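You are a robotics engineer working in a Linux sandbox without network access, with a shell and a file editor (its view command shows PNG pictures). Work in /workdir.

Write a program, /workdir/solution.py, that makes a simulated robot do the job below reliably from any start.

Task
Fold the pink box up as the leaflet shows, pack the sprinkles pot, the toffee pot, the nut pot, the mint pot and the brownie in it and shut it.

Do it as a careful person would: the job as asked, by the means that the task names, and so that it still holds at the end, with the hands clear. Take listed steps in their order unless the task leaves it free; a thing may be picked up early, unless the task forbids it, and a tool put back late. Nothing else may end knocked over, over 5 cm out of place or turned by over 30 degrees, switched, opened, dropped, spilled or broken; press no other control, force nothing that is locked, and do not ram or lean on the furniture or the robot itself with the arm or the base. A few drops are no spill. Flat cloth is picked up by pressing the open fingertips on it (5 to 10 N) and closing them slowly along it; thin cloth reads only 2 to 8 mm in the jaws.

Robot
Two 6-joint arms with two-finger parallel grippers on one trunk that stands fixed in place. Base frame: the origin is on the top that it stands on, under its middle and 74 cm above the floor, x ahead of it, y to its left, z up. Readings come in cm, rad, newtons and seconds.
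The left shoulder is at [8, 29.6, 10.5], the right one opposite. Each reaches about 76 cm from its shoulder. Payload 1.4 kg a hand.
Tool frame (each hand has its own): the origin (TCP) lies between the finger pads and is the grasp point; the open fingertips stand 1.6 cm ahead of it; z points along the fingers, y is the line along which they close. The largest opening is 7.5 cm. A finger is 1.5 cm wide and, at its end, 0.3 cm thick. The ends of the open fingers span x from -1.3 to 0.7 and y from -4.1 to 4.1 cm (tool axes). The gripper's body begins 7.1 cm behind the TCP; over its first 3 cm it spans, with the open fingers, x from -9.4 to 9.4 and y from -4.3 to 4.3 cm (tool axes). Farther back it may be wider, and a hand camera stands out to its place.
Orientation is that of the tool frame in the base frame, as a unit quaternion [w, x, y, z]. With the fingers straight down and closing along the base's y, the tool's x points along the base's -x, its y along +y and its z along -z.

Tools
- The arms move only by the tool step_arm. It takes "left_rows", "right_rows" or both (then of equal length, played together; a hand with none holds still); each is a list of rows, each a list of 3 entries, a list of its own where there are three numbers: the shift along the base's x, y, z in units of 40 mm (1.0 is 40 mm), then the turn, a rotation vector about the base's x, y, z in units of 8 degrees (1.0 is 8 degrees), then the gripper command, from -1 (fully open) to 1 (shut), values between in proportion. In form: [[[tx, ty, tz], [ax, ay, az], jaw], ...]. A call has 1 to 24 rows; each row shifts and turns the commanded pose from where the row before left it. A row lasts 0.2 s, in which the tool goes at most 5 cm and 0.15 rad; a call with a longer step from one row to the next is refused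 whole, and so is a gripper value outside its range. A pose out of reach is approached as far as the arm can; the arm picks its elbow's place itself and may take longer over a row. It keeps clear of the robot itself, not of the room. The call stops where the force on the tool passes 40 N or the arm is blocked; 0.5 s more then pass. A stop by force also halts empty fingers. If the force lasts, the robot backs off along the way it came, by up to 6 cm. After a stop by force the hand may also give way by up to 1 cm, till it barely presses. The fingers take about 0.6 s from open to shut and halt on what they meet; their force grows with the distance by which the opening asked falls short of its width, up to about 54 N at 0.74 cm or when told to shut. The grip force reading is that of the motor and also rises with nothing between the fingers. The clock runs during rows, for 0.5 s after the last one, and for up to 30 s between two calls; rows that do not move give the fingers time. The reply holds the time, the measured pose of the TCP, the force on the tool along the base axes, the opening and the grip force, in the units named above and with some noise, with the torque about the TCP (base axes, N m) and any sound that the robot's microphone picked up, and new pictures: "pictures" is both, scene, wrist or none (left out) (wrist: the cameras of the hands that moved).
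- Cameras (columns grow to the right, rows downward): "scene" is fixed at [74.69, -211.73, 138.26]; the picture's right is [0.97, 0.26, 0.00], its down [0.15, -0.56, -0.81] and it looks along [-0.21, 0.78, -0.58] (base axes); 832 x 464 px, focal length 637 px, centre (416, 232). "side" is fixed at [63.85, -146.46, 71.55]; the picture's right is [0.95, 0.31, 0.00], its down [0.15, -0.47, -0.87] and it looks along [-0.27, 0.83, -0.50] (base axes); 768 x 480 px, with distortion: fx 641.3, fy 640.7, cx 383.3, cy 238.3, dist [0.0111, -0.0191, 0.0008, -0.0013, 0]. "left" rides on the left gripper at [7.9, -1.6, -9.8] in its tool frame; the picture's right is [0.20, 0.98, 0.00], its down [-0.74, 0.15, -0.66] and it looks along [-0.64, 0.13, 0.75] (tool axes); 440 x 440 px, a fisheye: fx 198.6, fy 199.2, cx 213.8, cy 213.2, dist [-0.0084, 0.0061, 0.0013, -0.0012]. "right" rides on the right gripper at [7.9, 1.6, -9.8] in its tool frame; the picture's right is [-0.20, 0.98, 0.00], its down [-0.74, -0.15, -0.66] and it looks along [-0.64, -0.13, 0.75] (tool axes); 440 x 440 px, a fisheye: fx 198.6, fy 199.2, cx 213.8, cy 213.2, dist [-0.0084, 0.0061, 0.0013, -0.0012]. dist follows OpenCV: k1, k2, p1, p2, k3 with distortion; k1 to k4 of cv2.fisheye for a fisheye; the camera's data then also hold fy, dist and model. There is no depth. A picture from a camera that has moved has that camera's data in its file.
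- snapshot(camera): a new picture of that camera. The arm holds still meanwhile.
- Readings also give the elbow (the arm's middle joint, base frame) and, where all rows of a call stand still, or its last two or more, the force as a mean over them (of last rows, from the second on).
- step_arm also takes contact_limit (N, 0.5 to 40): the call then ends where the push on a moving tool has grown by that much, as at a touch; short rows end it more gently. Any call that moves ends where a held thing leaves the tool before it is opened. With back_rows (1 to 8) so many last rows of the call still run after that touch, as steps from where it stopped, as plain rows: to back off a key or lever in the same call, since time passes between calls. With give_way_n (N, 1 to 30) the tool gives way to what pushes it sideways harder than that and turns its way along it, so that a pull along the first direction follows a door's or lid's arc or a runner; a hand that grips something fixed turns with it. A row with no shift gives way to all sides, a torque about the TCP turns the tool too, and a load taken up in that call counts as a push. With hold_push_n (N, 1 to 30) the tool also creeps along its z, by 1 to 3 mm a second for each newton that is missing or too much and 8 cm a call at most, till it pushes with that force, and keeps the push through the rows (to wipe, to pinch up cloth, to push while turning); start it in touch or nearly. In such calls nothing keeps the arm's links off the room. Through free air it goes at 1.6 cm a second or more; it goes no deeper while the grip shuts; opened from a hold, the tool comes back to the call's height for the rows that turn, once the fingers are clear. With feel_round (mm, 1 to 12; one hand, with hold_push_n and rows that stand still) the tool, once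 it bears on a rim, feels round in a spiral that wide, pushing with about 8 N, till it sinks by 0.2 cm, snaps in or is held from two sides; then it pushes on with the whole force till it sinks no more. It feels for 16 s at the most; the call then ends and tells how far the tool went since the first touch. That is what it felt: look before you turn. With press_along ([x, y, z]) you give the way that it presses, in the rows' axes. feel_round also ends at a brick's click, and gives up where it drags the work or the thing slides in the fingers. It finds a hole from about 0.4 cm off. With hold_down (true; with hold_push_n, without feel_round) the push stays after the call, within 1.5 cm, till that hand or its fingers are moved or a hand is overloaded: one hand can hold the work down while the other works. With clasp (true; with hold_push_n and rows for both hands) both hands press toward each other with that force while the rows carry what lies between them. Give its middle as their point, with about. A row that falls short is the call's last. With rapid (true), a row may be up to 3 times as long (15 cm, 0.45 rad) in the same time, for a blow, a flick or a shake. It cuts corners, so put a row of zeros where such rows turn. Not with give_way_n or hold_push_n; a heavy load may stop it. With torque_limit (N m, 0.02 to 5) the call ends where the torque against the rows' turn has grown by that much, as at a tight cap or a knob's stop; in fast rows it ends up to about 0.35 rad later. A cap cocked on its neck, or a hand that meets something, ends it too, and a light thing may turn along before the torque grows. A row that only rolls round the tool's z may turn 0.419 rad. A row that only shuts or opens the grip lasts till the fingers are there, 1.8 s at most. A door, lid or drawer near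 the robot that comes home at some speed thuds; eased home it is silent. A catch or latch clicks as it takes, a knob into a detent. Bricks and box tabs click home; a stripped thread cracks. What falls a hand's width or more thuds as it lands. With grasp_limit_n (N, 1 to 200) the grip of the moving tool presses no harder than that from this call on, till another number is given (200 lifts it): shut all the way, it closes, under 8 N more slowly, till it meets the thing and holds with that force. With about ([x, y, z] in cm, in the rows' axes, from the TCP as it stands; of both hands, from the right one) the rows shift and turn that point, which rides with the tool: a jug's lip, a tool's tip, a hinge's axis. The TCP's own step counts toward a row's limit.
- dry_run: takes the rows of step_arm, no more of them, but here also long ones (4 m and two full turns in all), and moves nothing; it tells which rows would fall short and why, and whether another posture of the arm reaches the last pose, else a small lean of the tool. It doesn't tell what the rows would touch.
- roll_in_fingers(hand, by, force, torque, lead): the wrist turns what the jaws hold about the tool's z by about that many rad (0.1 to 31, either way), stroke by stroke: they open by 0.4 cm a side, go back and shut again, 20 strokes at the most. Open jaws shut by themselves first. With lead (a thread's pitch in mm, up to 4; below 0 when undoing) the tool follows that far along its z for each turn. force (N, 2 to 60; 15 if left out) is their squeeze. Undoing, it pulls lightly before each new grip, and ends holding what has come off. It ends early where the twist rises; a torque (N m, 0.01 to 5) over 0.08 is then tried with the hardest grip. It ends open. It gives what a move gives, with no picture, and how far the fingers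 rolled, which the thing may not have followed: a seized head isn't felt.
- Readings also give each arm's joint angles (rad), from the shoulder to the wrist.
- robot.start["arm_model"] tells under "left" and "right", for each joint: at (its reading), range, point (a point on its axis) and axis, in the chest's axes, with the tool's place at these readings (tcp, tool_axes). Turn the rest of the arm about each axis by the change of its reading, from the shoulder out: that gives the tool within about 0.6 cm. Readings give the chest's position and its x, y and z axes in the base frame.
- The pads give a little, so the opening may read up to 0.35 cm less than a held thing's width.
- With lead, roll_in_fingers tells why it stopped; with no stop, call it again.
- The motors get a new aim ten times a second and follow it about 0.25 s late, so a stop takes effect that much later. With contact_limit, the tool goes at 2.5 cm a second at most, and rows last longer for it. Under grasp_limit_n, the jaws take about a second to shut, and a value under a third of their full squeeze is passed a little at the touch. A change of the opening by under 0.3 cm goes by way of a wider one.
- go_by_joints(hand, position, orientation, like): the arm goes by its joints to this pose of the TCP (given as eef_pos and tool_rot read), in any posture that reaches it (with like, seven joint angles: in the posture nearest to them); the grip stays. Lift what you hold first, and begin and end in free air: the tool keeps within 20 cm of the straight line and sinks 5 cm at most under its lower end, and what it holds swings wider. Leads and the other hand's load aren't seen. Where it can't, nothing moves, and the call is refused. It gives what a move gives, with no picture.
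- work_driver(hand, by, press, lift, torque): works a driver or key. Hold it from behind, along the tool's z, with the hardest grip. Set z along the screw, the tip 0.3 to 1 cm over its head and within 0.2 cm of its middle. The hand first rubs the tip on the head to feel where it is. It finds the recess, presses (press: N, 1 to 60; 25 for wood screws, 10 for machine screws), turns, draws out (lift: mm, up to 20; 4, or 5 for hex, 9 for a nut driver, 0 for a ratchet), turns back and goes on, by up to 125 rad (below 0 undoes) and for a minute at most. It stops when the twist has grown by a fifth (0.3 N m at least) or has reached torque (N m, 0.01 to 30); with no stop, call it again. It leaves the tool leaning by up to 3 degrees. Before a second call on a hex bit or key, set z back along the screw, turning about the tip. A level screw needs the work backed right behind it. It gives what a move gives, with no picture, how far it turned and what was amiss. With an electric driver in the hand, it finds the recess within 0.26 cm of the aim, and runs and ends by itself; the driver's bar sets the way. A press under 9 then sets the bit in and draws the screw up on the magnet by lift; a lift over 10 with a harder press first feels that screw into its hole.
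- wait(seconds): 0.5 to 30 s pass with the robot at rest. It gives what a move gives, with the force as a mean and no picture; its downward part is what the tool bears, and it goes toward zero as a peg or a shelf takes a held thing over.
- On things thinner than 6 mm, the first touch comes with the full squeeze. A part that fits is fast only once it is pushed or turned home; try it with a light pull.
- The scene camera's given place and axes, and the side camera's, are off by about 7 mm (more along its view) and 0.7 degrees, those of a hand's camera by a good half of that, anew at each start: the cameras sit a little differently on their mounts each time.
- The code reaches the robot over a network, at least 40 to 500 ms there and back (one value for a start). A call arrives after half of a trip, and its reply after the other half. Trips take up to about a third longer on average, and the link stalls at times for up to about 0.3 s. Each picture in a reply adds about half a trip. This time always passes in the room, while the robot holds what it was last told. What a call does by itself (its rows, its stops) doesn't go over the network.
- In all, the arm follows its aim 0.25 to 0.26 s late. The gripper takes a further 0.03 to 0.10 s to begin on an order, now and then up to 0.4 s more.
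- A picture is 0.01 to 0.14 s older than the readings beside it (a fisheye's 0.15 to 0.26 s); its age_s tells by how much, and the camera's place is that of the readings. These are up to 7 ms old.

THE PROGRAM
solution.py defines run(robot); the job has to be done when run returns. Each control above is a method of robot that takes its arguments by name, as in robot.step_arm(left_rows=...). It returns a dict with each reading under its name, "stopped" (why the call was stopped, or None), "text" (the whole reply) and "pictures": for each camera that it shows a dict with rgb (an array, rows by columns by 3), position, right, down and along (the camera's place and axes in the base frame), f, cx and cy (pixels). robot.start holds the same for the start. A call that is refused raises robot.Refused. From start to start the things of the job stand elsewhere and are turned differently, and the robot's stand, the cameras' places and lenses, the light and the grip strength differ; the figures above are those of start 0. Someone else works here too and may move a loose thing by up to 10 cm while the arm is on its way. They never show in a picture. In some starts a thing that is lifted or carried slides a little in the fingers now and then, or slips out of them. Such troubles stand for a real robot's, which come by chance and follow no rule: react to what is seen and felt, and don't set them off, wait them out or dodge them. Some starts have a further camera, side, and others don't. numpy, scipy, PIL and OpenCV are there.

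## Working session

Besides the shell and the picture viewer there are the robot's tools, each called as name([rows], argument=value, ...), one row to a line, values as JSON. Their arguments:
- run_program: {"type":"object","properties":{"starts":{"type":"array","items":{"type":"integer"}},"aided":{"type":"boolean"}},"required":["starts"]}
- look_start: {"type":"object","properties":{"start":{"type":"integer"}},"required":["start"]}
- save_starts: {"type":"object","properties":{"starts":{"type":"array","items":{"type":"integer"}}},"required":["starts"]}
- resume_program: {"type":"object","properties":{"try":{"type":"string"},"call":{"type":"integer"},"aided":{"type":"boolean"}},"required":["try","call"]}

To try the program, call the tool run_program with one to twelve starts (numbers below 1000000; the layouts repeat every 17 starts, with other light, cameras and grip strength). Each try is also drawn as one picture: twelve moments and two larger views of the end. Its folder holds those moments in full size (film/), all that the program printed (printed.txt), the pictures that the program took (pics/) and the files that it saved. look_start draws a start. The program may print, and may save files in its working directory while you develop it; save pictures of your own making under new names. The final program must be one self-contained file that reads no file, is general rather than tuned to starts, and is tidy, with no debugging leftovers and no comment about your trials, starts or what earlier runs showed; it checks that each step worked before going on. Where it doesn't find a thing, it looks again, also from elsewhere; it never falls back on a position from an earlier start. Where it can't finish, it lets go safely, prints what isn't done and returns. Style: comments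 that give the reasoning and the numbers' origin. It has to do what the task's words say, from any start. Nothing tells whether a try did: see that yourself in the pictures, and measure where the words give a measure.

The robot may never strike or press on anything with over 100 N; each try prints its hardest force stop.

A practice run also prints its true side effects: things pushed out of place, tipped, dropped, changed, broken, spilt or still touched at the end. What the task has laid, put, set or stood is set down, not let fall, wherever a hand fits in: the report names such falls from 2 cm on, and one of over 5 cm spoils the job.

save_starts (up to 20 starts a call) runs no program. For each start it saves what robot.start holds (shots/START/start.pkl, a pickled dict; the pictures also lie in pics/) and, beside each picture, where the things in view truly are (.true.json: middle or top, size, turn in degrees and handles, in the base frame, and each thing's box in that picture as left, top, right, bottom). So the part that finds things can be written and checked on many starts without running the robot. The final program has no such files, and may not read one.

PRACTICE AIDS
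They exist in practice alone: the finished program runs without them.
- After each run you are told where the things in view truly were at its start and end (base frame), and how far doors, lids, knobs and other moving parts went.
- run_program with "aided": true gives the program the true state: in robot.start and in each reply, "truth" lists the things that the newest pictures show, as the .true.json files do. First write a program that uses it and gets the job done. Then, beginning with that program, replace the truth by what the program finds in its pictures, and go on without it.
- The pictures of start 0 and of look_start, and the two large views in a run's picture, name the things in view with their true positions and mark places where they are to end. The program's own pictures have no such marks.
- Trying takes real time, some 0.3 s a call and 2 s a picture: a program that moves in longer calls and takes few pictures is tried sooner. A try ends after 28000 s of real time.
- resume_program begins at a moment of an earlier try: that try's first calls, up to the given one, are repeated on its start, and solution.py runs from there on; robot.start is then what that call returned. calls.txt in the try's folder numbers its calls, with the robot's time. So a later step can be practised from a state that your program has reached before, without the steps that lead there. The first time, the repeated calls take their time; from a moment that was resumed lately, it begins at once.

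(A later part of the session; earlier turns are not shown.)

```bash
cd /workdir && cat src/30_fold.py
```

```text
# ---------------------------------------------------------------- looking at the box
def place(s, n, yaw):
    return table(s, n), rot(Z, yaw)


def between(a, b, n=6):
    turn = wrap(bearing(b[1][:, 0]) - bearing(a[1][:, 0]))
    return [(a[0] + (b[0] - a[0]) * t, rot(Z, turn * t) @ a[1]) for t in np.arange(1, n + 1) / n]


def stands(h, box, cm=2.5):
    """Whether the box is at this place, give or take so much at its middle and at the lid's end."""
    return all(np.linalg.norm(h.at(0, y, 0) - box[0] - y * box[1][:, 1]) < cm for y in (0, 22))


def upright(p, tilt=0.0, roll=0.0):
    """Fingers down and tilted outward, camera toward the shoulder."""
    return rot(np.cross(outward(p), Z), tilt) @ frame(-Z, -outward(p)) @ rot(Z, roll)


def glance(h, x, y, z, roll=0.0, over=8.0):
    """A picture with the fingers over this point of the box."""
    p = h.at(x, y, z); h.travel(*hover(p, upright(p, 0 if roll else 12, roll), 0), 7.5, over=over, grasp_limit_n=200)
    return h.view()


def agreement(fits):
    """How much of the model's edges does show, over the least that a true fit gives (so 1 and more is good)."""
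    fits = [f for f in fits if f]
    if not fits: return 0
    hit, plain = (np.concatenate([f[key] for f in fits]) for key in ('hit', 'plain'))
    # A true fit finds 70 % of the outline against the table and 45 % of the rest, a false one 15 %.
    each = [f['hit'].mean() / 0.22 for f in fits if len(f['hit']) > 80]
    return min(each + [(hit * (1 + plain)).sum() / max(40, np.where(plain, 1.2, 0.28).sum())])


def locate(h, views, moved, **unsure):
    """Fit the box to these views. If it is not where it was left, search the pink in them and in the scene camera's. Returns whether it was there."""
    h.expect(**{name: guesses[0] for name, guesses in unsure.items()}); x, P = h.x.copy(), h.P.copy()
    if agreement(h.study(views, moved, **unsure)) > 1: return True
    h.x, h.P = x.copy(), P.copy(); tried = []
    scene = View(h.picture(h.robot.snapshot(camera='scene')['pictures']['scene']))
    for box in pink_places(views[-1:] + [scene], h.angles, h.box(), 21, 100):
        h.x, h.P = x.copy(), P.copy(); h.put(box); good = agreement(h.study(views[-1:], (1.5, 4), **unsure))
        tried.append((good, h.box()) if good > 0.9 else (0, box))
    h.x, h.P = x, P; h.put(max(tried, key=lambda t: t[0])[1]); h.loosen(1.0, 3); print('   SEARCHED', [t[0] for t in tried])
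    return False


def look(h, y, z=11.0, moved=(1.0, 2.0), **unsure):
    """Look at the box from its left and from its right: one view alone leaves a wall's angle open."""
    h.expect(**{name: guesses[0] for name, guesses in unsure.items()})
    for again in range(3):
        first = math.copysign(70, joints(*h.pose())[0][5])
        views = [glance(h, 0, y, z + 2 * again, roll) for roll in (first, -first)]
        if locate(h, views, moved, **unsure): return views
    raise GiveUp('the box is not to be seen')


def room(h, poses, enough=0.3):
    """How far these poses keep the joints from their stops (rad), and the hand from the table, the leaflet and the other arm (10 cm count as 1)."""
    least = min(enough, *[min(margin(p, R), (p[2] + (BODY @ R[2]).min() - 0.7) / 5, (h.off_leaflet(p + HULL @ R.T).min() - 1) / 10) for p, R, *_ in poses])
    return least if least < 0 else min(least, *[(h.off_other(p, R) - 1.5) / 10 for p, R, *_ in poses[::max(1, len(poses) // 5)]])


def best(h, plans, avoid=None):
    """Of several lists of poses, the index of the one that leaves the most room, also to these points; of equal ones, the first."""
    def spared(plan): return 1 if avoid is None else min(off_hand(avoid, p, R).min() for p, R, *_ in plan) / 8
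    rooms = [min(room(h, plan), spared(plan)) - 0.05 * i / len(plans) for i, plan in enumerate(plans)]; print('plan', where(), int(np.argmax(rooms)), round(max(rooms), 2))
    return int(np.argmax(rooms))


# ---------------------------------------------------------------- side walls
REACH = 1.7


def crowding(h):
    """By how many cm the leaflet stands too near for the forearm to reach over the box at its usual places."""
    return float(np.clip(25.3 - h.off_leaflet(table(48, -8)), 0, 5))


def walls_place(h):
    """Where the side walls are folded. Turned about the shoulder, it is reached as easily."""
    (c, B), foot, H = place(48, -8, 66), SHOULDER * [1, 1, 0], rot(Z, -2.6 * crowding(h))
    return foot + H @ (c - foot), H @ B


def pinch_ear(h, side):
    """One finger holds the side wall down, the other takes the ear's end and tilts it up."""
    name = 'earF' + 'LR'[side > 0]; angle = h.angles[name]; top = 44 - angle
    o, u = h.at(side * 10.8, -8.8, 0), h.dir(-Y); axis = np.cross(u, Z)
    def pose(cam, pitch, at, z, lean, gap, press=0.0):
        R = rot(axis, lean) @ rot(-u * np.sign(cam @ axis), pitch) @ frame(-Z, cam)
        tip = o + at * u + Z * (z + 0.45 * abs(R[2, 0]) + max(0, 0.3 * math.sin(math.radians(lean))))
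        return loaded(tip + gap / 2 * rot(axis, lean) @ u - REACH * R[:, 2], R, -press * Z, tip)
    ways = [(h.dir(c * X), pitch) for pitch in (0, 8, -8, 16, -16) for c in (-side, side)]
    way = ways[best(h, [[pose(*w, -1, 4, -3, 7.4), pose(*w, -1, 0, top, 6)] for w in ways])]
    p, R = pose(*way, -1, 1.3 + 5 * math.sin(math.radians(angle)), -3, 7.45)
    h.travel(p + 1.5 * Z, R, 7.45, over=7); h.settle(p, R)
    h.go(*pose(*way, -1, 0, -3, 7.45), speed=0.5, trimmed=True)
    h.go(*pose(*way, -1.2, 0, -3, 1 + 5.92 * math.cos(math.radians(angle))), 0, rest=2, grasp_limit_n=11, trimmed=True)
    gap = min(h.opening, 7)
    h.move([(*pose(*way, -1 + 0.6 * t, 0.35, top * t, gap - 0.8 * t, 12), 0) for t in (0.2, 0.4, 0.6, 0.8, 1)], turn=8, trimmed=True)
    p, R = h.pose(); h.go(p - 0.5 * R[:, 2] + 0.3 * Z, R, 7.5, grasp_limit_n=200)
    h.go(p - 3 * R[:, 2] + 3 * Z)


def lift_side(h, side, to):
    """Clamp the raised ear across its two edges: it is a lever for the side wall, and a handle for the blank."""
    wall, ear = 'side' + 'LR'[side > 0], 'earF' + 'LR'[side > 0]
    p = (side * 11.33, -8.8 - 3.5 * math.cos(math.radians(h.angles[ear])), 2.2)
    grips = [rot(-X, pitch) @ frame(-Z, Y) for pitch in (8, 14, 2, 20)]
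    R = grips[best(h, [[h.on(wall, p, R), h.on(wall, p, R, to, **{wall: 62})] for R in grips])]
    q, Q = h.on(wall, p, R)
    h.travel(q + 3 * Z, Q, 6.5, over=7); h.settle(q + 0.4 * Z, Q, within=0.2)
    h.go(q, Q, trimmed=True); h.go(None, None, 0, rest=2, grasp_limit_n=40, trimmed=True)
    if not stands(h, to, 0.1):
        h.move([(*h.on(wall, p, R, b), 0) for b in between(h.box(), to)], speed=1.5, turn=4, trimmed=True); h.put(to)
    h.move([(*h.on(wall, p, R, **{wall: a}), 0) for a in (10, 20, 30, 40, 50, 62, 50, 40, 30)], turn=6, trimmed=True)
    h.go(None, None, 6.5, grasp_limit_n=200, trimmed=True)
    q, Q = h.pose(); h.go(q - 5 * Q[:, 2])


WIDTH = {'side': 5.15, 'wing': 4.35, 'flap': 4.2}


def astride(name, along, pitch, cam, wall, hand, gap, depth=2.1):
    """A pose on the flat parent panel: the jaws lie astride this panel's free edge, turned about its crease by `hand`,
    and the outer pad's tip touches the panel, which is turned by `wall`, so deep below that edge."""
    at, axis = axis_of(name); out = np.cross(Z, axis)
    R = rot(axis, hand) @ frame(rot(Z, pitch) @ -out, cam * axis)
    tip = at + along * axis + rot(axis, wall) @ ((WIDTH[name[:4]] - depth) * out - CARD / 2 * Z)
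    return tip + rot(axis, hand) @ Z * gap / 2 - REACH * R[:, 2], R


# The hand's lean and gap while the outer finger goes over the crease to the one that presses on the card.
FLATTEN = {6.8: 10, 6.1: 20, 5.4: 30, 4.7: 32, 4.0: 32, 3.2: 32, 2.4: 29, 2.15: 25, 1.9: 21}


def flatten(h, name, spots, last):
    """Fold an upright panel flat on its parent: one finger holds that down, just beyond the panel's sweep."""
    at, axis = axis_of(name); out = np.cross(Z, axis); width = WIDTH[name[:4]]; c, B = h.box()
    anchor = min(width + 0.8, 7.0 - width * math.cos(math.radians(h.angles[name])))
    def pose(along, pitch, cam, lean, gap, z=0.0, press=0.0):
        R = rot(axis, lean) @ rot(out, pitch) @ frame(-Z, cam * axis)
        tip = at + along * axis - anchor * out + Z * (CARD / 2 + z + 0.45 * abs(R[2, 0]) + 0.3 * math.sin(math.radians(lean)))
        p = tip + gap / 2 * rot(axis, lean) @ out - REACH * R[:, 2]
        return (*loaded(c + B @ p, B @ R, -press * B @ (Z + 0.1 * out), c + B @ tip), gap)
    way = [(lean, gap) for gap, lean in FLATTEN.items() if gap > last + 0.4] + [(FLATTEN[last], last)]
    grips = [(np.array([*spot, 0]) @ axis, pitch, cam) for spot in spots for pitch in (0, 10, -10, 20, -20) for cam in (1, -1)]
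    grip = grips[best(h, [[pose(*g, 0, 7.5, 6)] + [pose(*g, *w) for w in way] for g in grips])]
    h.travel(*pose(*grip, 0, 7.5, 9), grasp_limit_n=25); h.settle(*pose(*grip, 0, 7.5, 0.8), within=0.2, speed=2)
    h.go(*pose(*grip, 0, 7.5, 0, 16), rest=1, trimmed=True)
    for w in way:
        h.go(*pose(*grip, *w, 0, 20), turn=8, trimmed=True)
    PEEK(h)
    h.move([pose(*grip, *w, 0, 16) for w in way[-2::-1]] + [pose(*grip, 0, 7.5, 0, 8), pose(*grip, 0, 7.5, 9)], turn=8, trimmed=True)


def fold_side(h, side):
    """Clamp the half-raised side wall and fold it flat on the base, since it springs back by about 75 degrees."""
    wall = 'side' + 'LR'[side > 0]
    up = [(a, a, CARD) for a in np.linspace(45, 153, 11)]
    def pose(grip, *where, **more): return h.on('base', *astride(wall, *grip, *where, **more))
    grips = [(side * 3.2, side * pitch, -side) for pitch in (15, 22, 30, 38)]
    grip = grips[best(h, [[pose(g, *w) for w in up] for g in grips])]
    # The lower finger goes in just under the wall's edge.
    q, Q = pose(grip, 45, 45, CARD); normal = h.dir(-side, 0, 1) / math.sqrt(2); gap = 4.0
    edge = h.on(wall, (side * 13.8, 0, 0), Q)[0]
    start = q + normal * ((edge - q) @ normal - 0.5 + gap / 2) + 0.4 * Q[:, 2]
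    h.travel(start - 4 * Q[:, 2], Q, gap, over=7); h.settle(start - 3 * Q[:, 2], Q, within=0.2)
    h.go(start, Q, speed=1.5, trimmed=True)
    h.move([(start + (q - start) / 2, Q, 2.0), (q, Q, 0)], speed=0.5, rest=2, grasp_limit_n=40, trimmed=True)
    h.move([(*pose(grip, *w), 0) for w in up + up[-2:3:-1]], turn=6, trimmed=True)
    h.go(None, None, 3, grasp_limit_n=200, trimmed=True)
    q, Q = h.pose(); h.go(q - 5 * Q[:, 2])


def tipped(box, hinge, degrees):
    """The box's pose when it is turned about the crease at this y, which stays on the table."""
    c, B = box; at = c + B @ [0, hinge, 0]; H = rot(B[:, 0], degrees)
    return at + H @ (c - at), H @ B


def carry(h, *stations, spots=(0, -5, 5), depth=2.6):
    """Hold the box by a side wall and take it through these poses, each a list of small steps."""
    plans = []
    for side in (-1, 1):
        wall = 'side' + 'LR'[side > 0]
        for y in spots:
            for pitch in (10, 25, 18, -5, -20):
                for cam in (Y, -Y):
                    p, R = (side * (13.8 + REACH - depth), y, CARD / 2), frame(rot(Z, side * pitch) @ (-side * X), cam)
                    plans.append([h.on(wall, p, R, b) for b in [h.box()] + sum(stations, [])])
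    (q, Q), *way = plans[best(h, plans)]
    h.travel(q - (depth + 1) * Q[:, 2], Q, 3.5, grasp_limit_n=200); h.go(q, Q, speed=1.5)
    h.go(None, None, 0, rest=2, grasp_limit_n=200)
    for steps in stations:
        h.move([(*w, 0) for w in way[:len(steps)]], speed=1.5, turn=4, rest=1); way = way[len(steps):]
    h.put(stations[-1][-1])
    h.go(None, None, 3)
    q, Q = h.pose(); h.go(q - (depth + 2.4) * Q[:, 2])


# ---------------------------------------------------------------- the second hand
def call_helper(g, h, x, y):
    """Bring the other hand over this point of the box, and let it see the box for itself."""
    h.draw_in(-50); g.hear(h); g.draw_in(bearing(g.at(-x, y, 0) - SHOULDER))
    views = [g.view()]
    for back, z in ((8, 14), (2, 10.5)):
        p = g.at(-x, y, z); p -= back * outward(p)
        g.travel(*hover(p, upright(p, 20), 0), over=7); views.append(g.view())
    g.learn_mount(views); x, P = g.x.copy(), g.P.copy()
    if agreement(g.study(views, (0, 0))) < 0.8:
        g.x, g.P = x, P
        raise Stopped('the other hand does not find the box')


def hold_down(g, h, x, y, force=14, tilt=36, roll=0):
    """The other hand presses on this point of the card, so that the box stays where it is."""
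    call_helper(g, h, x, y)
    tip = g.at(-x, y, CARD)
    R = upright(tip, tilt, roll); p = tip - min(FINGERS[:4] @ R.T, key=lambda q: q[2])
    g.move([(p + 6.5 * Z, R, 0), (p + 2.5 * Z, R, 0)], speed=2, grasp_limit_n=200); g.note_lag()
    g.go(p, R, speed=0.7, trimmed=True); g.go(*loaded(p, R, -force * Z, tip), speed=0.7, turn=2, rest=2, trimmed=True)


def let_go(g):
    p, R = g.pose(); g.go(p + 0.5 * Z, R, speed=1.0, turn=3); g.go(p + 7 * Z, R); g.draw_in()


# ---------------------------------------------------------------- ears
EARS = place(54, -1, 45)
# The edges of the shut fingers in tool axes, from the tip 5 cm up, as the hand's camera shows them.
FINGERS = np.array([(x, side * (0.3 + 0.2 * d), 1.6 - d) for d in np.arange(0, 5.1, 0.25)
                    for x in (-0.7 - 0.65 * d, 0.7 + 0.08 * d) for side in (-1, 1)])


def touch(point, push, R, depth):
    """The TCP's place when the shut fingers, reaching so far below this point of an upright card's
    top edge, touch it from behind; and the slope of the side that touches."""
    rim = (FINGERS - TIP * Z) @ R.T
    near = (rim[rim[:, 2] < depth] @ push).max()
    return point - depth * Z - near * push - TIP * R[:, 2], (near - (rim[:4] @ push).max()) / depth


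def fold_ear(h, side, end, peak):
    """Push the ear round with the shut fingers, far past square."""
    ear = 'ear' + 'FB'[end > 0] + 'LR'[side > 0]; start = h.angles[ear]
    def path(tilt, roll, swing):
        way, slopes = [], []
        for a in (start - 16, *np.linspace(start, peak, 12)):
            point, A = h.on(ear, (side * 13.5, end * 13.1, 0), np.eye(3), **{ear: a})
            R = upright(point, tilt, roll + side * end * swing * (a - peak / 2))
            p, slope = touch(point, unit(A[:, 2] * [1, 1, 0]), R, 2.4)
            way.append((p, R)); slopes.append(slope)
        return room(h, [(way[0][0] + 3.5 * Z, way[0][1])] + way, 0.2) - 0.2 * np.mean(slopes[4:]) - 0.0005 * abs(tilt), way
    _, way = max((path(tilt, roll, swing) for tilt in (-10, 0, 10, 20, 30) for roll in (-80, -40, 0, 40, 80) for swing in (-0.4, 0, 0.4)), key=lambda w: w[0])
    p, R = way[0]
    h.travel(p + 3.5 * Z, R, 0, grasp_limit_n=200)
    h.move([(*q, 0) for q in way], speed=1.5, rest=1); h.trim(*way[-1], speed=1); PEEK(h)
    h.move([(*q, 0) for q in way[-2:5:-1]] + [(*hover(*way[6], 7), 0)], speed=2)


# ---------------------------------------------------------------- the front wall
FRONT = place(33, 0, 43)


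def across(h, y, z, gap, lean, push=(0.0, 0.0), pitch=22):
    """Jaws along the box, with the tip of the leading pad at this place and pushing so hard (y, z)."""
    R = h.box()[1] @ rot(X, lean) @ rot(-Y, pitch) @ frame(-Z, -X); tip = h.at(0.3, y, z + 0.17)
    ahead = h.dir(rot(X, lean) @ Y)
    return (*loaded(tip - gap / 2 * ahead - REACH * R[:, 2], R, h.dir(0, *push), tip), gap)


def on_front(panel, y, z, front, top=0.0, inner=0.0):
    """Where this point of the flat blank's middle line gets to, and the normal of the panel's outside."""
    Rs, ts = placements(dict(front=front, top=top, inner=inner)); k = NAMES.index(panel)
    return Rs[k] @ [0, y, z] + ts[k], -Rs[k][:, 2]


def square_side(h, side, y=-6.0):
    """Push a side wall upright and let it come back slowly: the crease's friction then keeps it as steep as it can rest."""
    wall = 'side' + 'LR'[side > 0]
    def path(tilt, roll):
        way, slopes = [], []
        for a in np.linspace(52, 104, 7):
            point, _ = h.on(wall, (side * 13.8, y, 0), np.eye(3), **{wall: a}); R = upright(point, tilt, roll)
            p, slope = touch(point, h.dir(-side * X), R, 1.4)
            way.append((p, R, 0)); slopes.append(slope)
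        return room(h, [(way[0][0] + 3.5 * Z, way[0][1])] + way, 0.2) - 0.2 * np.mean(slopes) - 0.0005 * abs(tilt), way
    _, way = max((path(tilt, roll) for tilt in (-30, -20, -10, 0, 10, 20) for roll in range(-100, 101, 20)), key=lambda w: w[0])
    p, R, _ = way[0]
    h.travel(p + 3.5 * Z, R, 0, grasp_limit_n=200)
    h.move(way, speed=1.5, rest=1)
    h.move(way[-2:1:-1], speed=0.2); PEEK(h)
    h.withdraw(0, 5)


class SideHold:
    """The other hand holds its near side wall and presses it on the table; its readings tell if the box slides."""
    def __init__(s, g, y=3.5):
        s.g, s.y, s.p = g, y, (-(13.8 + REACH - 2.8), y, CARD / 2)
        grips = [frame(rot(Z, -pitch) @ X, cam) for pitch in (30, 35, 25) for cam in (Y, -Y)]
        s.R = grips[best(g, [[g.on('sideL', s.p, R), g.on('sideL', s.p, R, sideL=90)] for R in grips])]
        q, Q = g.on('sideL', s.p, s.R)
        g.travel(q - 4 * Q[:, 2], Q, 4.0, grasp_limit_n=200); g.go(q, Q, speed=1.5); g.note_lag()
        g.go(q, Q, 0, rest=2, trimmed=True); s.stand(g.angles['sideL'])

    def stand(s, degrees, force=24):
        g = s.g; way = [g.on('sideL', s.p, s.R, sideL=a) for a in np.linspace(g.angles['sideL'], degrees, 4)[1:]]
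        g.move([(*loaded(*w, -force * Z, g.at(-8.65, s.y, 0)), 0) for w in way], speed=1.0, turn=4, rest=1, trimmed=True)
        g.expect(2, sideL=degrees)

    def crease(s, h):
        """The point of the wall's crease under the jaws, and the crease's bearing, as the first hand sees them."""
        s.g.read(h.reply); p, R = s.g.pose(); R = R @ s.R.T
        return MIRROR @ (p + R @ [-8.65 - s.p[0], 0, 0]), bearing(MIRROR @ R[:, 1])

    def tie(s, h): s.tied = h.box(), s.crease(h)

    def follow(s, h):
        ((c, B), (p0, a0)), (p, a) = s.tied, s.crease(h); H = rot(Z, a - a0)
        h.put((p + H @ (c - p0), H @ B)); print('      follow', B.T @ (h.box()[0] - c), round(a - a0, 1))


def roll_front(h, hold):
    """Push the front wall up against the side that the other hand holds, press the inner wall over the ears, and squeeze the two together."""
    gap = 4.1
    def under(front, lean, gap, more=0.0):
        edge, _ = on_front('inner', -19.8, 0, front); ahead, down = rot(X, lean) @ Y, rot(X, lean) @ -Z
        depth = min(1.5, (edge[2] - 0.55 - gap * ahead[2]) / -down[2])
        tip = edge + depth * down - (0.3 + 0.2 * depth) * ahead + more * Y
        return across(h, tip[1], tip[2], gap, lean)
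    def on_inner(bend):
        top = min(0.85 * bend, 85)
        return on_front('inner', np.interp(bend, (40, 90, 180), (-18.3, -18.7, -18.4)), 0, 90.5, top, bend - top)[0]
    def over(ahead, down):
        lean = max(3, 18 - ahead / 5)
        return across(h, on_inner(ahead)[1] - 0.3 * np.clip((100 - ahead) / 20, 0, 1), on_inner(down)[2], gap if ahead < 60 else 5.2, lean)
    def bent():
        p, R = h.pose(); c, B = h.box(); tip = B.T @ (p + REACH * R[:, 2] - c) + (h.opening / 2 + 0.3) * Y
        return math.degrees(math.atan2(tip[1] + 9.15, tip[2] - 5.5))
    def step(pose): h.track([pose], most=36); hold.follow(h)
    def bend_to(goal):
        for _ in range(14):
            bend = max(0, bent()); print('      bend', round(bend)); PEEK(h)
            if bend > goal: return
            step(over(bend + 18, bend + np.interp(bend, (30, 80), (4, 14))))
        raise Stopped('the inner wall does not go over')
    hold.tie(h); start = h.angles['front']; p, R, _ = under(start, 24, 0, -1.5)
    h.travel(p + 0.3 * Z, R, 0, over=9)
    for front, lean, opening in ((start, 24, 0), (start / 2 + 23, 23, 0), (46, 22, 0), (58, 20, gap), (72, 20, gap)): step(under(front, lean, opening))
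    PEEK(h); hold.stand(95); h.read(hold.g.reply); hold.follow(h); PEEK(h)
    step(under(82, 20, gap)); step(over(0, 0)); bend_to(84)
    # The fold has pushed the free side's ear into the tray, where it would wedge the wall. Rocking lets it slide back.
    for _ in range(3):
        bias = h.bias; h.press([over(72, 72)], speed=0.6); h.bias = bias; h.press([over(96, 96)], speed=0.6)
    bend_to(97)
    g = hold.g; p, R = g.pose(); g.go(p, R, speed=1, turn=3); g.go(None, None, 2.5); PEEK(h)
    for bend in (112, 126, 140):
        tip = on_inner(bend); h.track([across(h, tip[1], tip[2], tip[1] + 9.45, 0)], most=38, grasp_limit_n=40); PEEK(h)
    for force in (20, 26, 30, 26, 30):
        for z in (2.0, 1.5): h.track([across(h, -6.7, z, 2.7, 0)], most=38, grasp_limit_n=200)
        # The tabs ride over the base to their slots and lift the fold as they do, so the hand must not bear down yet.
        p, R = h.pose(); h.go(p, R, rest=1); h.grip(200); PEEK(h)
        # The jaws have drawn the box to where its front, at y = -9.3, lies on the outer pad.
        p, R = h.pose(); c, B = h.box(); h.put((c + B[:, 1] * ((p - c) @ B[:, 1] + 9.3 - max(0.97, h.opening) / 2), B))
        if h.opening > 1.25: continue
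        # Rocked about the fold's outer corner, the inner fingertip draws the inner wall down, and the tabs into their slots.
        h.grip(30); h.note_lag(); z = (h.pose()[0] - across(h, -8.33, 0, 0.97, 0)[0])[2]
        for lean, down in ((0, force), (7, force), (14, force), (0, 0)):
            t = math.radians(lean); p, R, _ = across(h, -8.33, z - 0.97 * math.sin(t), 0.97 * math.cos(t) + 3.9 * math.sin(t), -lean, (0, -down))
            h.press([(p, R, 0)], speed=0.5, turn=3, rest=1); PEEK(h)
        # A wall that has not caught springs open and bears on both pads.
        h.press([(None, None, 1.7)], rest=2, grasp_limit_n=200); PEEK(h)
        if h.squeeze < 1.2: break
    else: raise Stopped('the tabs do not catch in their slots')
    h.go(None, None, 4); h.withdraw(0, 6); PEEK(h)


def seat_tabs(h):
    """Press on the fold's inner crease till both tabs are heard to click into their slots."""
    for y, force in ((-8.5, 24), (-8.3, 28), (-8.7, 28), (-8.1, 30), (-8.5, 32), (-8.9, 30)):
        if h.clicks + h.other.clicks >= 2: break
        h.settle(*across(h, y, 6.2, 0, 0), within=0.1, speed=1.5); h.go(*across(h, y, 5.3, 0, 0), speed=0.5, trimmed=True)
        h.press([across(h, y, 5.45, 0, 0, (0, -force))], speed=0.5, turn=2, rest=2); PEEK(h)
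        h.go(*across(h, y, 5.6, 0, 0), speed=0.5, turn=2, trimmed=True); h.withdraw(0, 2)
    return h.clicks + h.other.clicks >= 2
```

```bash
cd /workdir && cat src/50_job.py && cat dev/hooks.py dev/common.py dev/full.py b.sh
```

```text
# ---------------------------------------------------------------- the job
def get_clear(h):
    """Let go, and lift both hands off whatever they touch."""
    for hand in (h.other, h):
        hand.read(hand.reply)
        if lowest(*hand.pose()) < 9:
            hand.go(*hand.pose(), min(7.5, hand.opening + 1.3), rest=1, grasp_limit_n=200, may_stop=True)
            # Along the fingers, unless the other arm is in the way.
            if hand.withdraw(3, 7, may_stop=True): hand.withdraw(0, 7, may_stop=True)
    if radius(h.other.pose()[0]) > 32: h.other.draw_in()


def attempt(h, step, *more, **options):
    """Whether a step ran to its end. If not, the hands are clear again."""
    try:
        step(h, *more, **options)
        return True
    except Stopped as why:
        print(f'FAILED {step.__name__} was stopped: {why}'); PEEK(h); get_clear(h)
        return False


def work(h, name, steps, good, least, y, z=11.0, moved=(1.0, 2.0), **unsure):
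    """Do one step (function and arguments) after the other and look, till this crease rests at a good angle. Less than the least will not do."""
    for step in steps:
        if h.angles[name] > good: return
        attempt(h, *step); look(h, y, z, moved, **unsure)
    if h.angles[name] < least: raise GiveUp(f'the crease {name} rests at only {h.angles[name]:.0f} degrees')


def bring(h, goal, via=None, y=-2, **options):
    """Slide the box to this place."""
    for _ in range(4):
        if stands(h, goal): return
        attempt(h, carry, between(h.box(), via, 3) + between(via, goal) if via else between(h.box(), goal), **options); via = None
        look(h, y, 11.5, (1.5, 3), **{wall: (h.angles[wall],) for wall in ('sideL', 'sideR') if h.angles['inner'] < 45})
    if not stands(h, goal, 4): raise GiveUp('the box cannot be moved')


def side_walls(h):
    look(h, -4, 9); to = walls_place(h)
    # The ear that lies about 36 cm from the shoulder is the easier to reach; it is the handle that takes the blank to its place.
    def trouble(ear): return abs(radius(ear) - 36) + 2 * max(0, 13 - h.off_leaflet(ear))
    first = min((-1, 1), key=lambda side: trouble(h.at(side * 11, -12, 0)))
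    for side in (first, -first):
        wall, ear = 'side' + 'LR'[side > 0], 'earF' + 'LR'[side > 0]
        for _ in range(8):
            if h.angles[wall] > 15: break
            if h.angles[ear] > 15:
                attempt(h, lift_side, side, h.box() if stands(h, to) else to)
                look(h, -4, 9, **{wall: (26, 10, 0), ear: (h.angles[ear],)})
            else:
                attempt(h, pinch_ear, side); unsure = {ear: (20, 5, 35)}
                if not locate(h, [glance(h, side * 6, -9, 9, over=6)], (1, 2), **unsure): look(h, -4, 9, **unsure)
        if h.angles[wall] < 15: raise GiveUp('a side wall cannot be lifted')
    for side, n in ((-1, 'L'), (1, 'R')):
        work(h, 'side' + n, [(fold_side, side)] * 3, 64, 58, -2, **{'side' + n: (80, 50, 25), 'earF' + n: (-2, 15), 'earB' + n: (-2,)})


def ears(h):
    names = {'ear' + 'FB'[end > 0] + 'LR'[side > 0]: (side, end) for end in (1, -1) for side in (-1, 1)}
    def fold_ears(h):
        hold_down(h.other, h, 2, 28)
        for ear, (side, end) in names.items():
            for _ in range(2):
                if h.angles[ear] > 78: break
                fold_ear(h, side, end, 178); wall = 'side' + ear[-1]
                look(h, end * 2 - 4, **{ear: (95, 60, 30, 0), wall: (h.angles[wall],)})
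        let_go(h.other)
    for _ in range(3):
        bring(h, EARS)
        if not attempt(h, fold_ears): look(h, -4, moved=(1.5, 3), **{ear: (h.angles[ear], 95, 50) for ear in names})
        if min(h.angles[ear] for ear in names) > 72: return
    raise GiveUp('an ear does not stay folded in')


def tilt_front(h):
    to = place(52, -2, 37)
    carry(h, between(h.box(), to, 3), [tipped(to, -9.15, a) for a in (10, 20, 30, 46)], [tipped(to, -9.15, a) for a in (30, 15, 0)], spots=(-5.5,), depth=3.5)


def roll(h):
    g = h.other; call_helper(g, h, 6, 8); hold = SideHold(g)
    h.study([glance(h, -2, -13, 13, 60, over=11)], (0.5, 1), sideR=(70,))
    square_side(h, -1)
    roll_front(h, hold)
    h.expect(1.5, front=90, top=85, inner=95, sideL=89, sideR=89, earFL=90, earFR=90)
    if not seat_tabs(h): raise Stopped('the tabs do not click home')
    g.withdraw(4, 5, 4); g.draw_in(15)
    h.expect(0.3, front=89.5, top=89, inner=91, sideL=89.5, sideR=89.5, earFL=90, earFR=90)


def front_wall(h):
    work(h, 'front', [(tilt_front,)] * 3, 9, 6, -4, 11, (1.5, 4), sideL=(72,), sideR=(72,), front=(15, 0))
    bring(h, FRONT, y=-6); SAVE('roll', h, h.other)
    if not attempt(h, roll): raise GiveUp('the front wall cannot be rolled over')
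    look(h, -2, moved=(1.5, 3))


def tilt_lid(h):
    via, far = place(68, -8, 45), far_place(h); way = between(h.box(), far) if stands(h, far, 6) else between(h.box(), via) + between(via, far)
    carry(h, way, *tilt_back(far, 67), spots=(-3, -1, -5), depth=3.3)


def lid_edges(h):
    bring(h, EARS)
    work(h, 'back', [(tilt_lid,)] * 3, 12, 9, 20, 15, (1.5, 3), back=(18, 30, 0), lid=(0,)); SAVE('far', h, h.other)
    # The flap is finished first, since the hand that flattens it would meet an upright wing.
    for names in (['flap'], ['wingL', 'wingR']):
        for name in names:
            if not stands(h, far_place(h), 4): bring(h, far_place(h), y=18)
            work(h, name, [(fold_edge, name)] * 3, 45, 40, 24, 14, **{name: (64, 30, 0)}, back=(15,), lid=(0,))
        for name in names:
            spots = ((0, 0), (3, 0), (-3, 0)) if name == 'flap' else ((0, 23), (0, 26))
            # Only a flap that rests short of square holds the lid by its friction, so it is pressed down by degrees.
            gaps, good = ((2.4, 2.15, 1.9), 83.5) if name == 'flap' else ((1.9,) * 3, 85)
            work(h, name, [(flatten, name, spots, gap) for gap in gaps], good, 78, 24, 14, **{name: (88, 70)}, back=(15,))


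def fill(h, things):
    """Pack the box where its lid is out of the hand's way, and bring it to where both hands reach it."""
    served, via = set(), place(74, -3, 42)
    look(h, 0, 12)
    for _ in range(3):
        pack(h, things, served); SAVE('packed', h, h.other, things=[])
        bring(h, CLOSE, via, 2, spots=(0.6,)); things = take_stock(h)
        if all(seated(h, t, served) for t in things): return
        bring(h, far_place(h), via, 2, spots=(0.6,)); things = take_stock(h)
    raise GiveUp('the things do not stay in their places')


def shut_lid(h):
    SAVE('close', h, h.other, things=[])
    g = h.other; call_helper(g, h, 3, 12); start = g.angles['back'] + g.angles['lid']
    for _ in range(3):
        attempt(h, shut, start)
        if is_shut(h): return
    raise GiveUp('the lid does not stay shut')


def whole_job(h):
    things = park(h); SAVE('parked', h, h.other, things=things)
    side_walls(h); SAVE('sides', h, h.other)
    ears(h); SAVE('ears', h, h.other)
    front_wall(h); SAVE('tray', h, h.other)
    lid_edges(h); SAVE('edges', h, h.other)
    fill(h, things)
    shut_lid(h)
    print('DONE')

# ======== development hooks
import pickle, sys, os, time
np.set_printoptions(precision=2,suppress=True,linewidth=200)
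import builtins
def print(*a,**k):
    if 'MOCK' in globals(): builtins.print(*a,**k)
    else:
        with open('log.txt','a') as f: builtins.print(*a,file=f,**k)
class Counted:
    def __init__(s,robot,n=0): s.robot=robot; s.n=n; s.start=robot.start; s.Refused=robot.Refused; s.truth={}; s.note(robot.start)
    def note(s,r):
        s.fresh=[t['name'] for t in r.get('truth') or []]
        for t in r.get('truth') or []: s.truth[t['name']]=t
    def __getattr__(s,k):
        f=getattr(s.robot,k)
        def g(**kw):
            s.n+=1; r=f(**kw); s.note(r); return r
        return g
def where():
    f=sys._getframe(2)
    while f.f_code.co_name in ('move','go','trim','fit','look','travel','settle','glance','draw_in','track','withdraw','press','descend'): f=f.f_back
    return f'{f.f_code.co_name}:{f.f_lineno}'
def CHECK(h,steps):
    if steps:
        c=min((h.off_other(p,R),k) for k,(p,R,g) in enumerate(steps))
        if c[0]<3: print('   !! other arm',round(c[0],1),'row',c[1],'of',len(steps),h.name,where())
    m=[margin(p,R) for p,R,g in steps]
    if m and min(m)<0.02: i=int(np.argmin(m)); print('   !! margin',round(min(m),2),'row',i,'of',len(m),where(),joints(*steps[i][:2])[0],np.round(m[max(0,i-4):i+4],2),steps[i][0])
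    worst=(99,)
    for k,(p,R,g) in enumerate(steps):
        H=np.vstack([HULL,[(4+a,b,-16.6) for a in(-4,4) for b in (-4,4)],[(x,y,-8) for x in (-9.4,-6,-3) for y in (-4.3,0,4.3)]]); H[H[:,2]>0,1]*=((g or h.opening)/2+.3)/4.3
        d=h.off_leaflet(H@R.T+p); P=(H@R.T+p)@h.M; i=d.argmin(); worst=min(worst,(round(d[i],1),k,str(H[i]),round(P[i]@table(1,0)),round(P[i]@table(0,1)),round(P[i,2])))
    if worst[0]<1.5: print('   !! leaflet',*worst,'of',len(steps),h.name,where())
    if THINGS and steps and not where().startswith(('move_thing','grip')):
        def near(p,R,g):
            H=np.vstack([FINGERS[::6]+np.sign(FINGERS[::6]*Y)*(g or 0)/2,[(x,y,z) for x in np.linspace(-9.4,2,7) for y in (-4.3,0,4.3) for z in (-7.1,-10)],[(x,1.6,-9.5) for x in (5,7,10)],[(4+a,b,z) for a in(-4,0,4) for b in (-4,0,4) for z in (-12,-16.6,-20)]])@R.T+p
            return min(off_thing(H@h.M,t).min() for t in THINGS)
        c=min(near(*q) for q in steps)
        if c<1.2: print('   !! thing',round(c,1),h.name,where())
    def low(p,R,g):
        H=HULL.copy(); k=H[:,2]>0; H[k,1]*=(g/2+.3)/4.3; return p[2]+(H@R[2]).min()
    if steps and min(low(*q) for q in steps)<-2.8: print('   !! low',round(min(low(*q) for q in steps),2),where())
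LOG=[]
def SHOW(h):
    LOG.append((h.cmd,h.read_p,h.read_R,h.force,h.M[1,1]*h.M@np.array(h.reply[h.name+'_torque']),h.reply['stopped']))
    if type(h.robot.robot).__name__!='Mock': pickle.dump(LOG,open('moves.pkl','wb'))
    r=h.reply; p,R=h.pose(); a,A=h.aim(); c,B=h.box()
    extra=[l[:150] for l in r['text'].split('\n') if l and not l.startswith(('left_','right_','chest','clock','stop','picture')) and 'allow a turn' not in l]
    print(f"#{h.robot.n}{h.name[0]} {where():15s} t={r['clock']:.0f} box{B.T@(p-c)} err{B.T@(p-a)} r{np.degrees(B.T@log(R@A.T)).round(1)} F{(B.T@h.force).round(0)} o={h.opening}/{h.gap:.2f} g={r[h.name+'_grip_force']} {(r['stopped'] or '')[:110]}",extra or '')
SHORT={'left side':'sideL','right side':'sideR','left front ear':'earFL','right front ear':'earFR','left back ear':'earBL','right back ear':'earBR','front wall':'front','wall top':'top','inner wall':'inner','back wall':'back','lid':'lid','lid flap':'flap','left lid wing':'wingL','right lid wing':'wingR'}
def TRUTH(h):
    if not hasattr(h.robot,'fresh'): return ''
    out=[]
    for n in h.robot.fresh:
        t=h.robot.truth[n]
        if 'moves' in t and abs(t['now'])>1.4: out.append(f"{SHORT.get(n[9:],n)}={t['now']:.0f}")
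        elif n=='pink box': out.append(f"BOX{t['centre']} {t['yaw']:.0f} tilt{t['tilt']}".replace(', ',','))
    return ' '.join(sorted(out))
def draw_fit(view,f,k=2):
    im=cv2.resize(view.rgb[...,::-1],None,fx=k,fy=k,interpolation=cv2.INTER_CUBIC).copy()
    if f:
        e=edge_points(view,f['R'],f['p'],f['angles']); hit=set(f['e']['k'][f['hit']])
        for uv,i in zip(e['uv'],e['k']):
            cv2.circle(im,tuple(np.round((uv+.5)*k*16-8).astype(int)),14,(0,255,0) if i in hit else (0,0,255),-1,cv2.LINE_AA,4)
    return im
def FIT(h,views,fits,free):
    sd=dict(zip(CREASES,np.degrees(np.sqrt(np.diag(h.P)[FOLDS])))); A=h.angles
    print(f"#{h.robot.n}    fit {h.name[0]}",' '.join(f"{f['hit'][f['plain']].sum()}/{f['plain'].sum()}+{f['hit'][~f['plain']].sum()}/{(~f['plain']).sum()}" if f else 'none' for f in fits),f"A={agreement(fits):.1f} box{h.x[BOX][:2].round(1)} {math.degrees(h.x[17]):.1f}",' '.join(f"{n}={A[n]:.0f}~{sd[n]:.1f}" for n in free),'| T:',TRUTH(h))
    if type(h.robot.robot).__name__!='Mock': cv2.imwrite(f'fit{h.robot.n:03d}.jpg',np.hstack([draw_fit(v,f,1.4) for v,f in zip(views,fits)]))
THINGS=[]
def SAVE(tag,*hands,things=None):
    if things is not None: THINGS[:]=things
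    d=[{k:v for k,v in h.__dict__.items() if k not in('robot','reply','other')} for h in hands]; robot=hands[0].robot
    more={'things':[(t.kind,t.p,t.turn,t.score) for t in THINGS]}
    if type(robot.robot).__name__!='Mock': pickle.dump((robot.n,d,more),open(f'state_{tag}.pkl','wb'))
    print(f'=== saved {tag} at call {robot.n}')
def LOAD(robot,path):
    n,d,more=pickle.loads(bytes.fromhex(STATES[path])); robot=Counted(robot,n)
    if isinstance(d,dict): d=[d]
    THINGS[:]=[Thing(*t) for t in more.get('things',[])]
    hands=[Hand(robot,d[0]['name']),Hand(robot,'left' if d[0]['name']=='right' else 'right')]
    for h,e in zip(hands,d):
        if 'angles' in e:
            h.x[:18]=e.pop('x'); h.P[:18,:18]=e.pop('P'); h.expect(0.1,**e.pop('angles'))
        h.__dict__.update(e)
    hands[0].other,hands[1].other=hands[1],hands[0]
    return hands
def BEGIN(robot):
    robot=Counted(robot); t=robot.truth['pink box']; h=Hand(robot,'right' if t['centre'][1]<0 else 'left')
    m=h.M[1,1]; h.x[BOX]=t['centre'][0],m*t['centre'][1],math.radians(t['yaw'] if m>0 else 180-t['yaw']); return h
def PEEK(h,cam='side'):
    if cam not in h.robot.start['pictures']: cam='scene'
    r=h.robot.snapshot(camera=cam); print(f'#{h.robot.n}    peek',TRUTH(h))
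def TIPS(h,w):
    p,R=h.pose(); c,B=h.box()
    def tips(p,R,g): return np.array([B.T@(p+REACH*R[:,2]+k*g/2*R[:,1]-c) for k in(-1,1)])
    T=tips(p,R,h.opening); print('      tips',*T.round(1),'off',*(T-tips(*w)).round(1))
def TRY(h,f,*a,**k):
    try: return f(h,*a,**k)
    except Stopped as e:
        print('FAILED',f.__name__,a,str(e)[:100]); PEEK(h); h.go(None,None,5,grasp_limit_n=200,may_stop=True); h.withdraw(3,5,may_stop=True)
def down(h,pitch=0,lean=0,roll=0):
    """fingers down, camera toward the lid; pitch: tips away from the lid; lean: tips toward box +x"""
    return rot(h.dir(0,-1,0),lean)@rot(h.dir(-1,0,0),pitch)@frame(-Z,h.dir(Y))@rot(Z,roll)
def calibrate(h):
    views=[]
    for x,y,z,pi,le,ro in [(0,0,12,5,0,0),(0,-12,8,20,0,0),(6,0,6,10,25,0),(0,-8,7,5,0,70),(-8,-2,5,25,-25,0),(0,-8,6,10,0,-60),(0,4,5,-10,0,0),(0,-4,18,30,0,0)]:
        h.go(h.at(x,y,z),down(h,pi,le,ro),rest=0)
        v=h.view(); views.append(v)
        if len(views)==1: h.learn_mount(views)
        h.study([v],(0,0))
    h.learn_mount(views)
def run(robot):
    try: job(robot)
    except (Stopped,GiveUp) as e:
        import traceback; builtins.print('ABORT',repr(e)[:200]); print('ABORT',repr(e)[:200],[f'{f.name}:{f.lineno}' for f in traceback.extract_tb(e.__traceback__)][1:])
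def job(robot):
    h=find_blank(Counted(robot)); whole_job(h); PEEK(h,'scene')
cat src/[0-8]*.py dev/hooks.py dev/common.py $1 > solution.py
python3 - $1 <<'P'
import re,sys
open('solution.py','a').write('\nSTATES='+repr({p:open('runs/'+p,'rb').read().hex() for p in re.findall(r"LOAD\(robot,'([^']+)'",open(sys.argv[1]).read())})+'\n')
P
```

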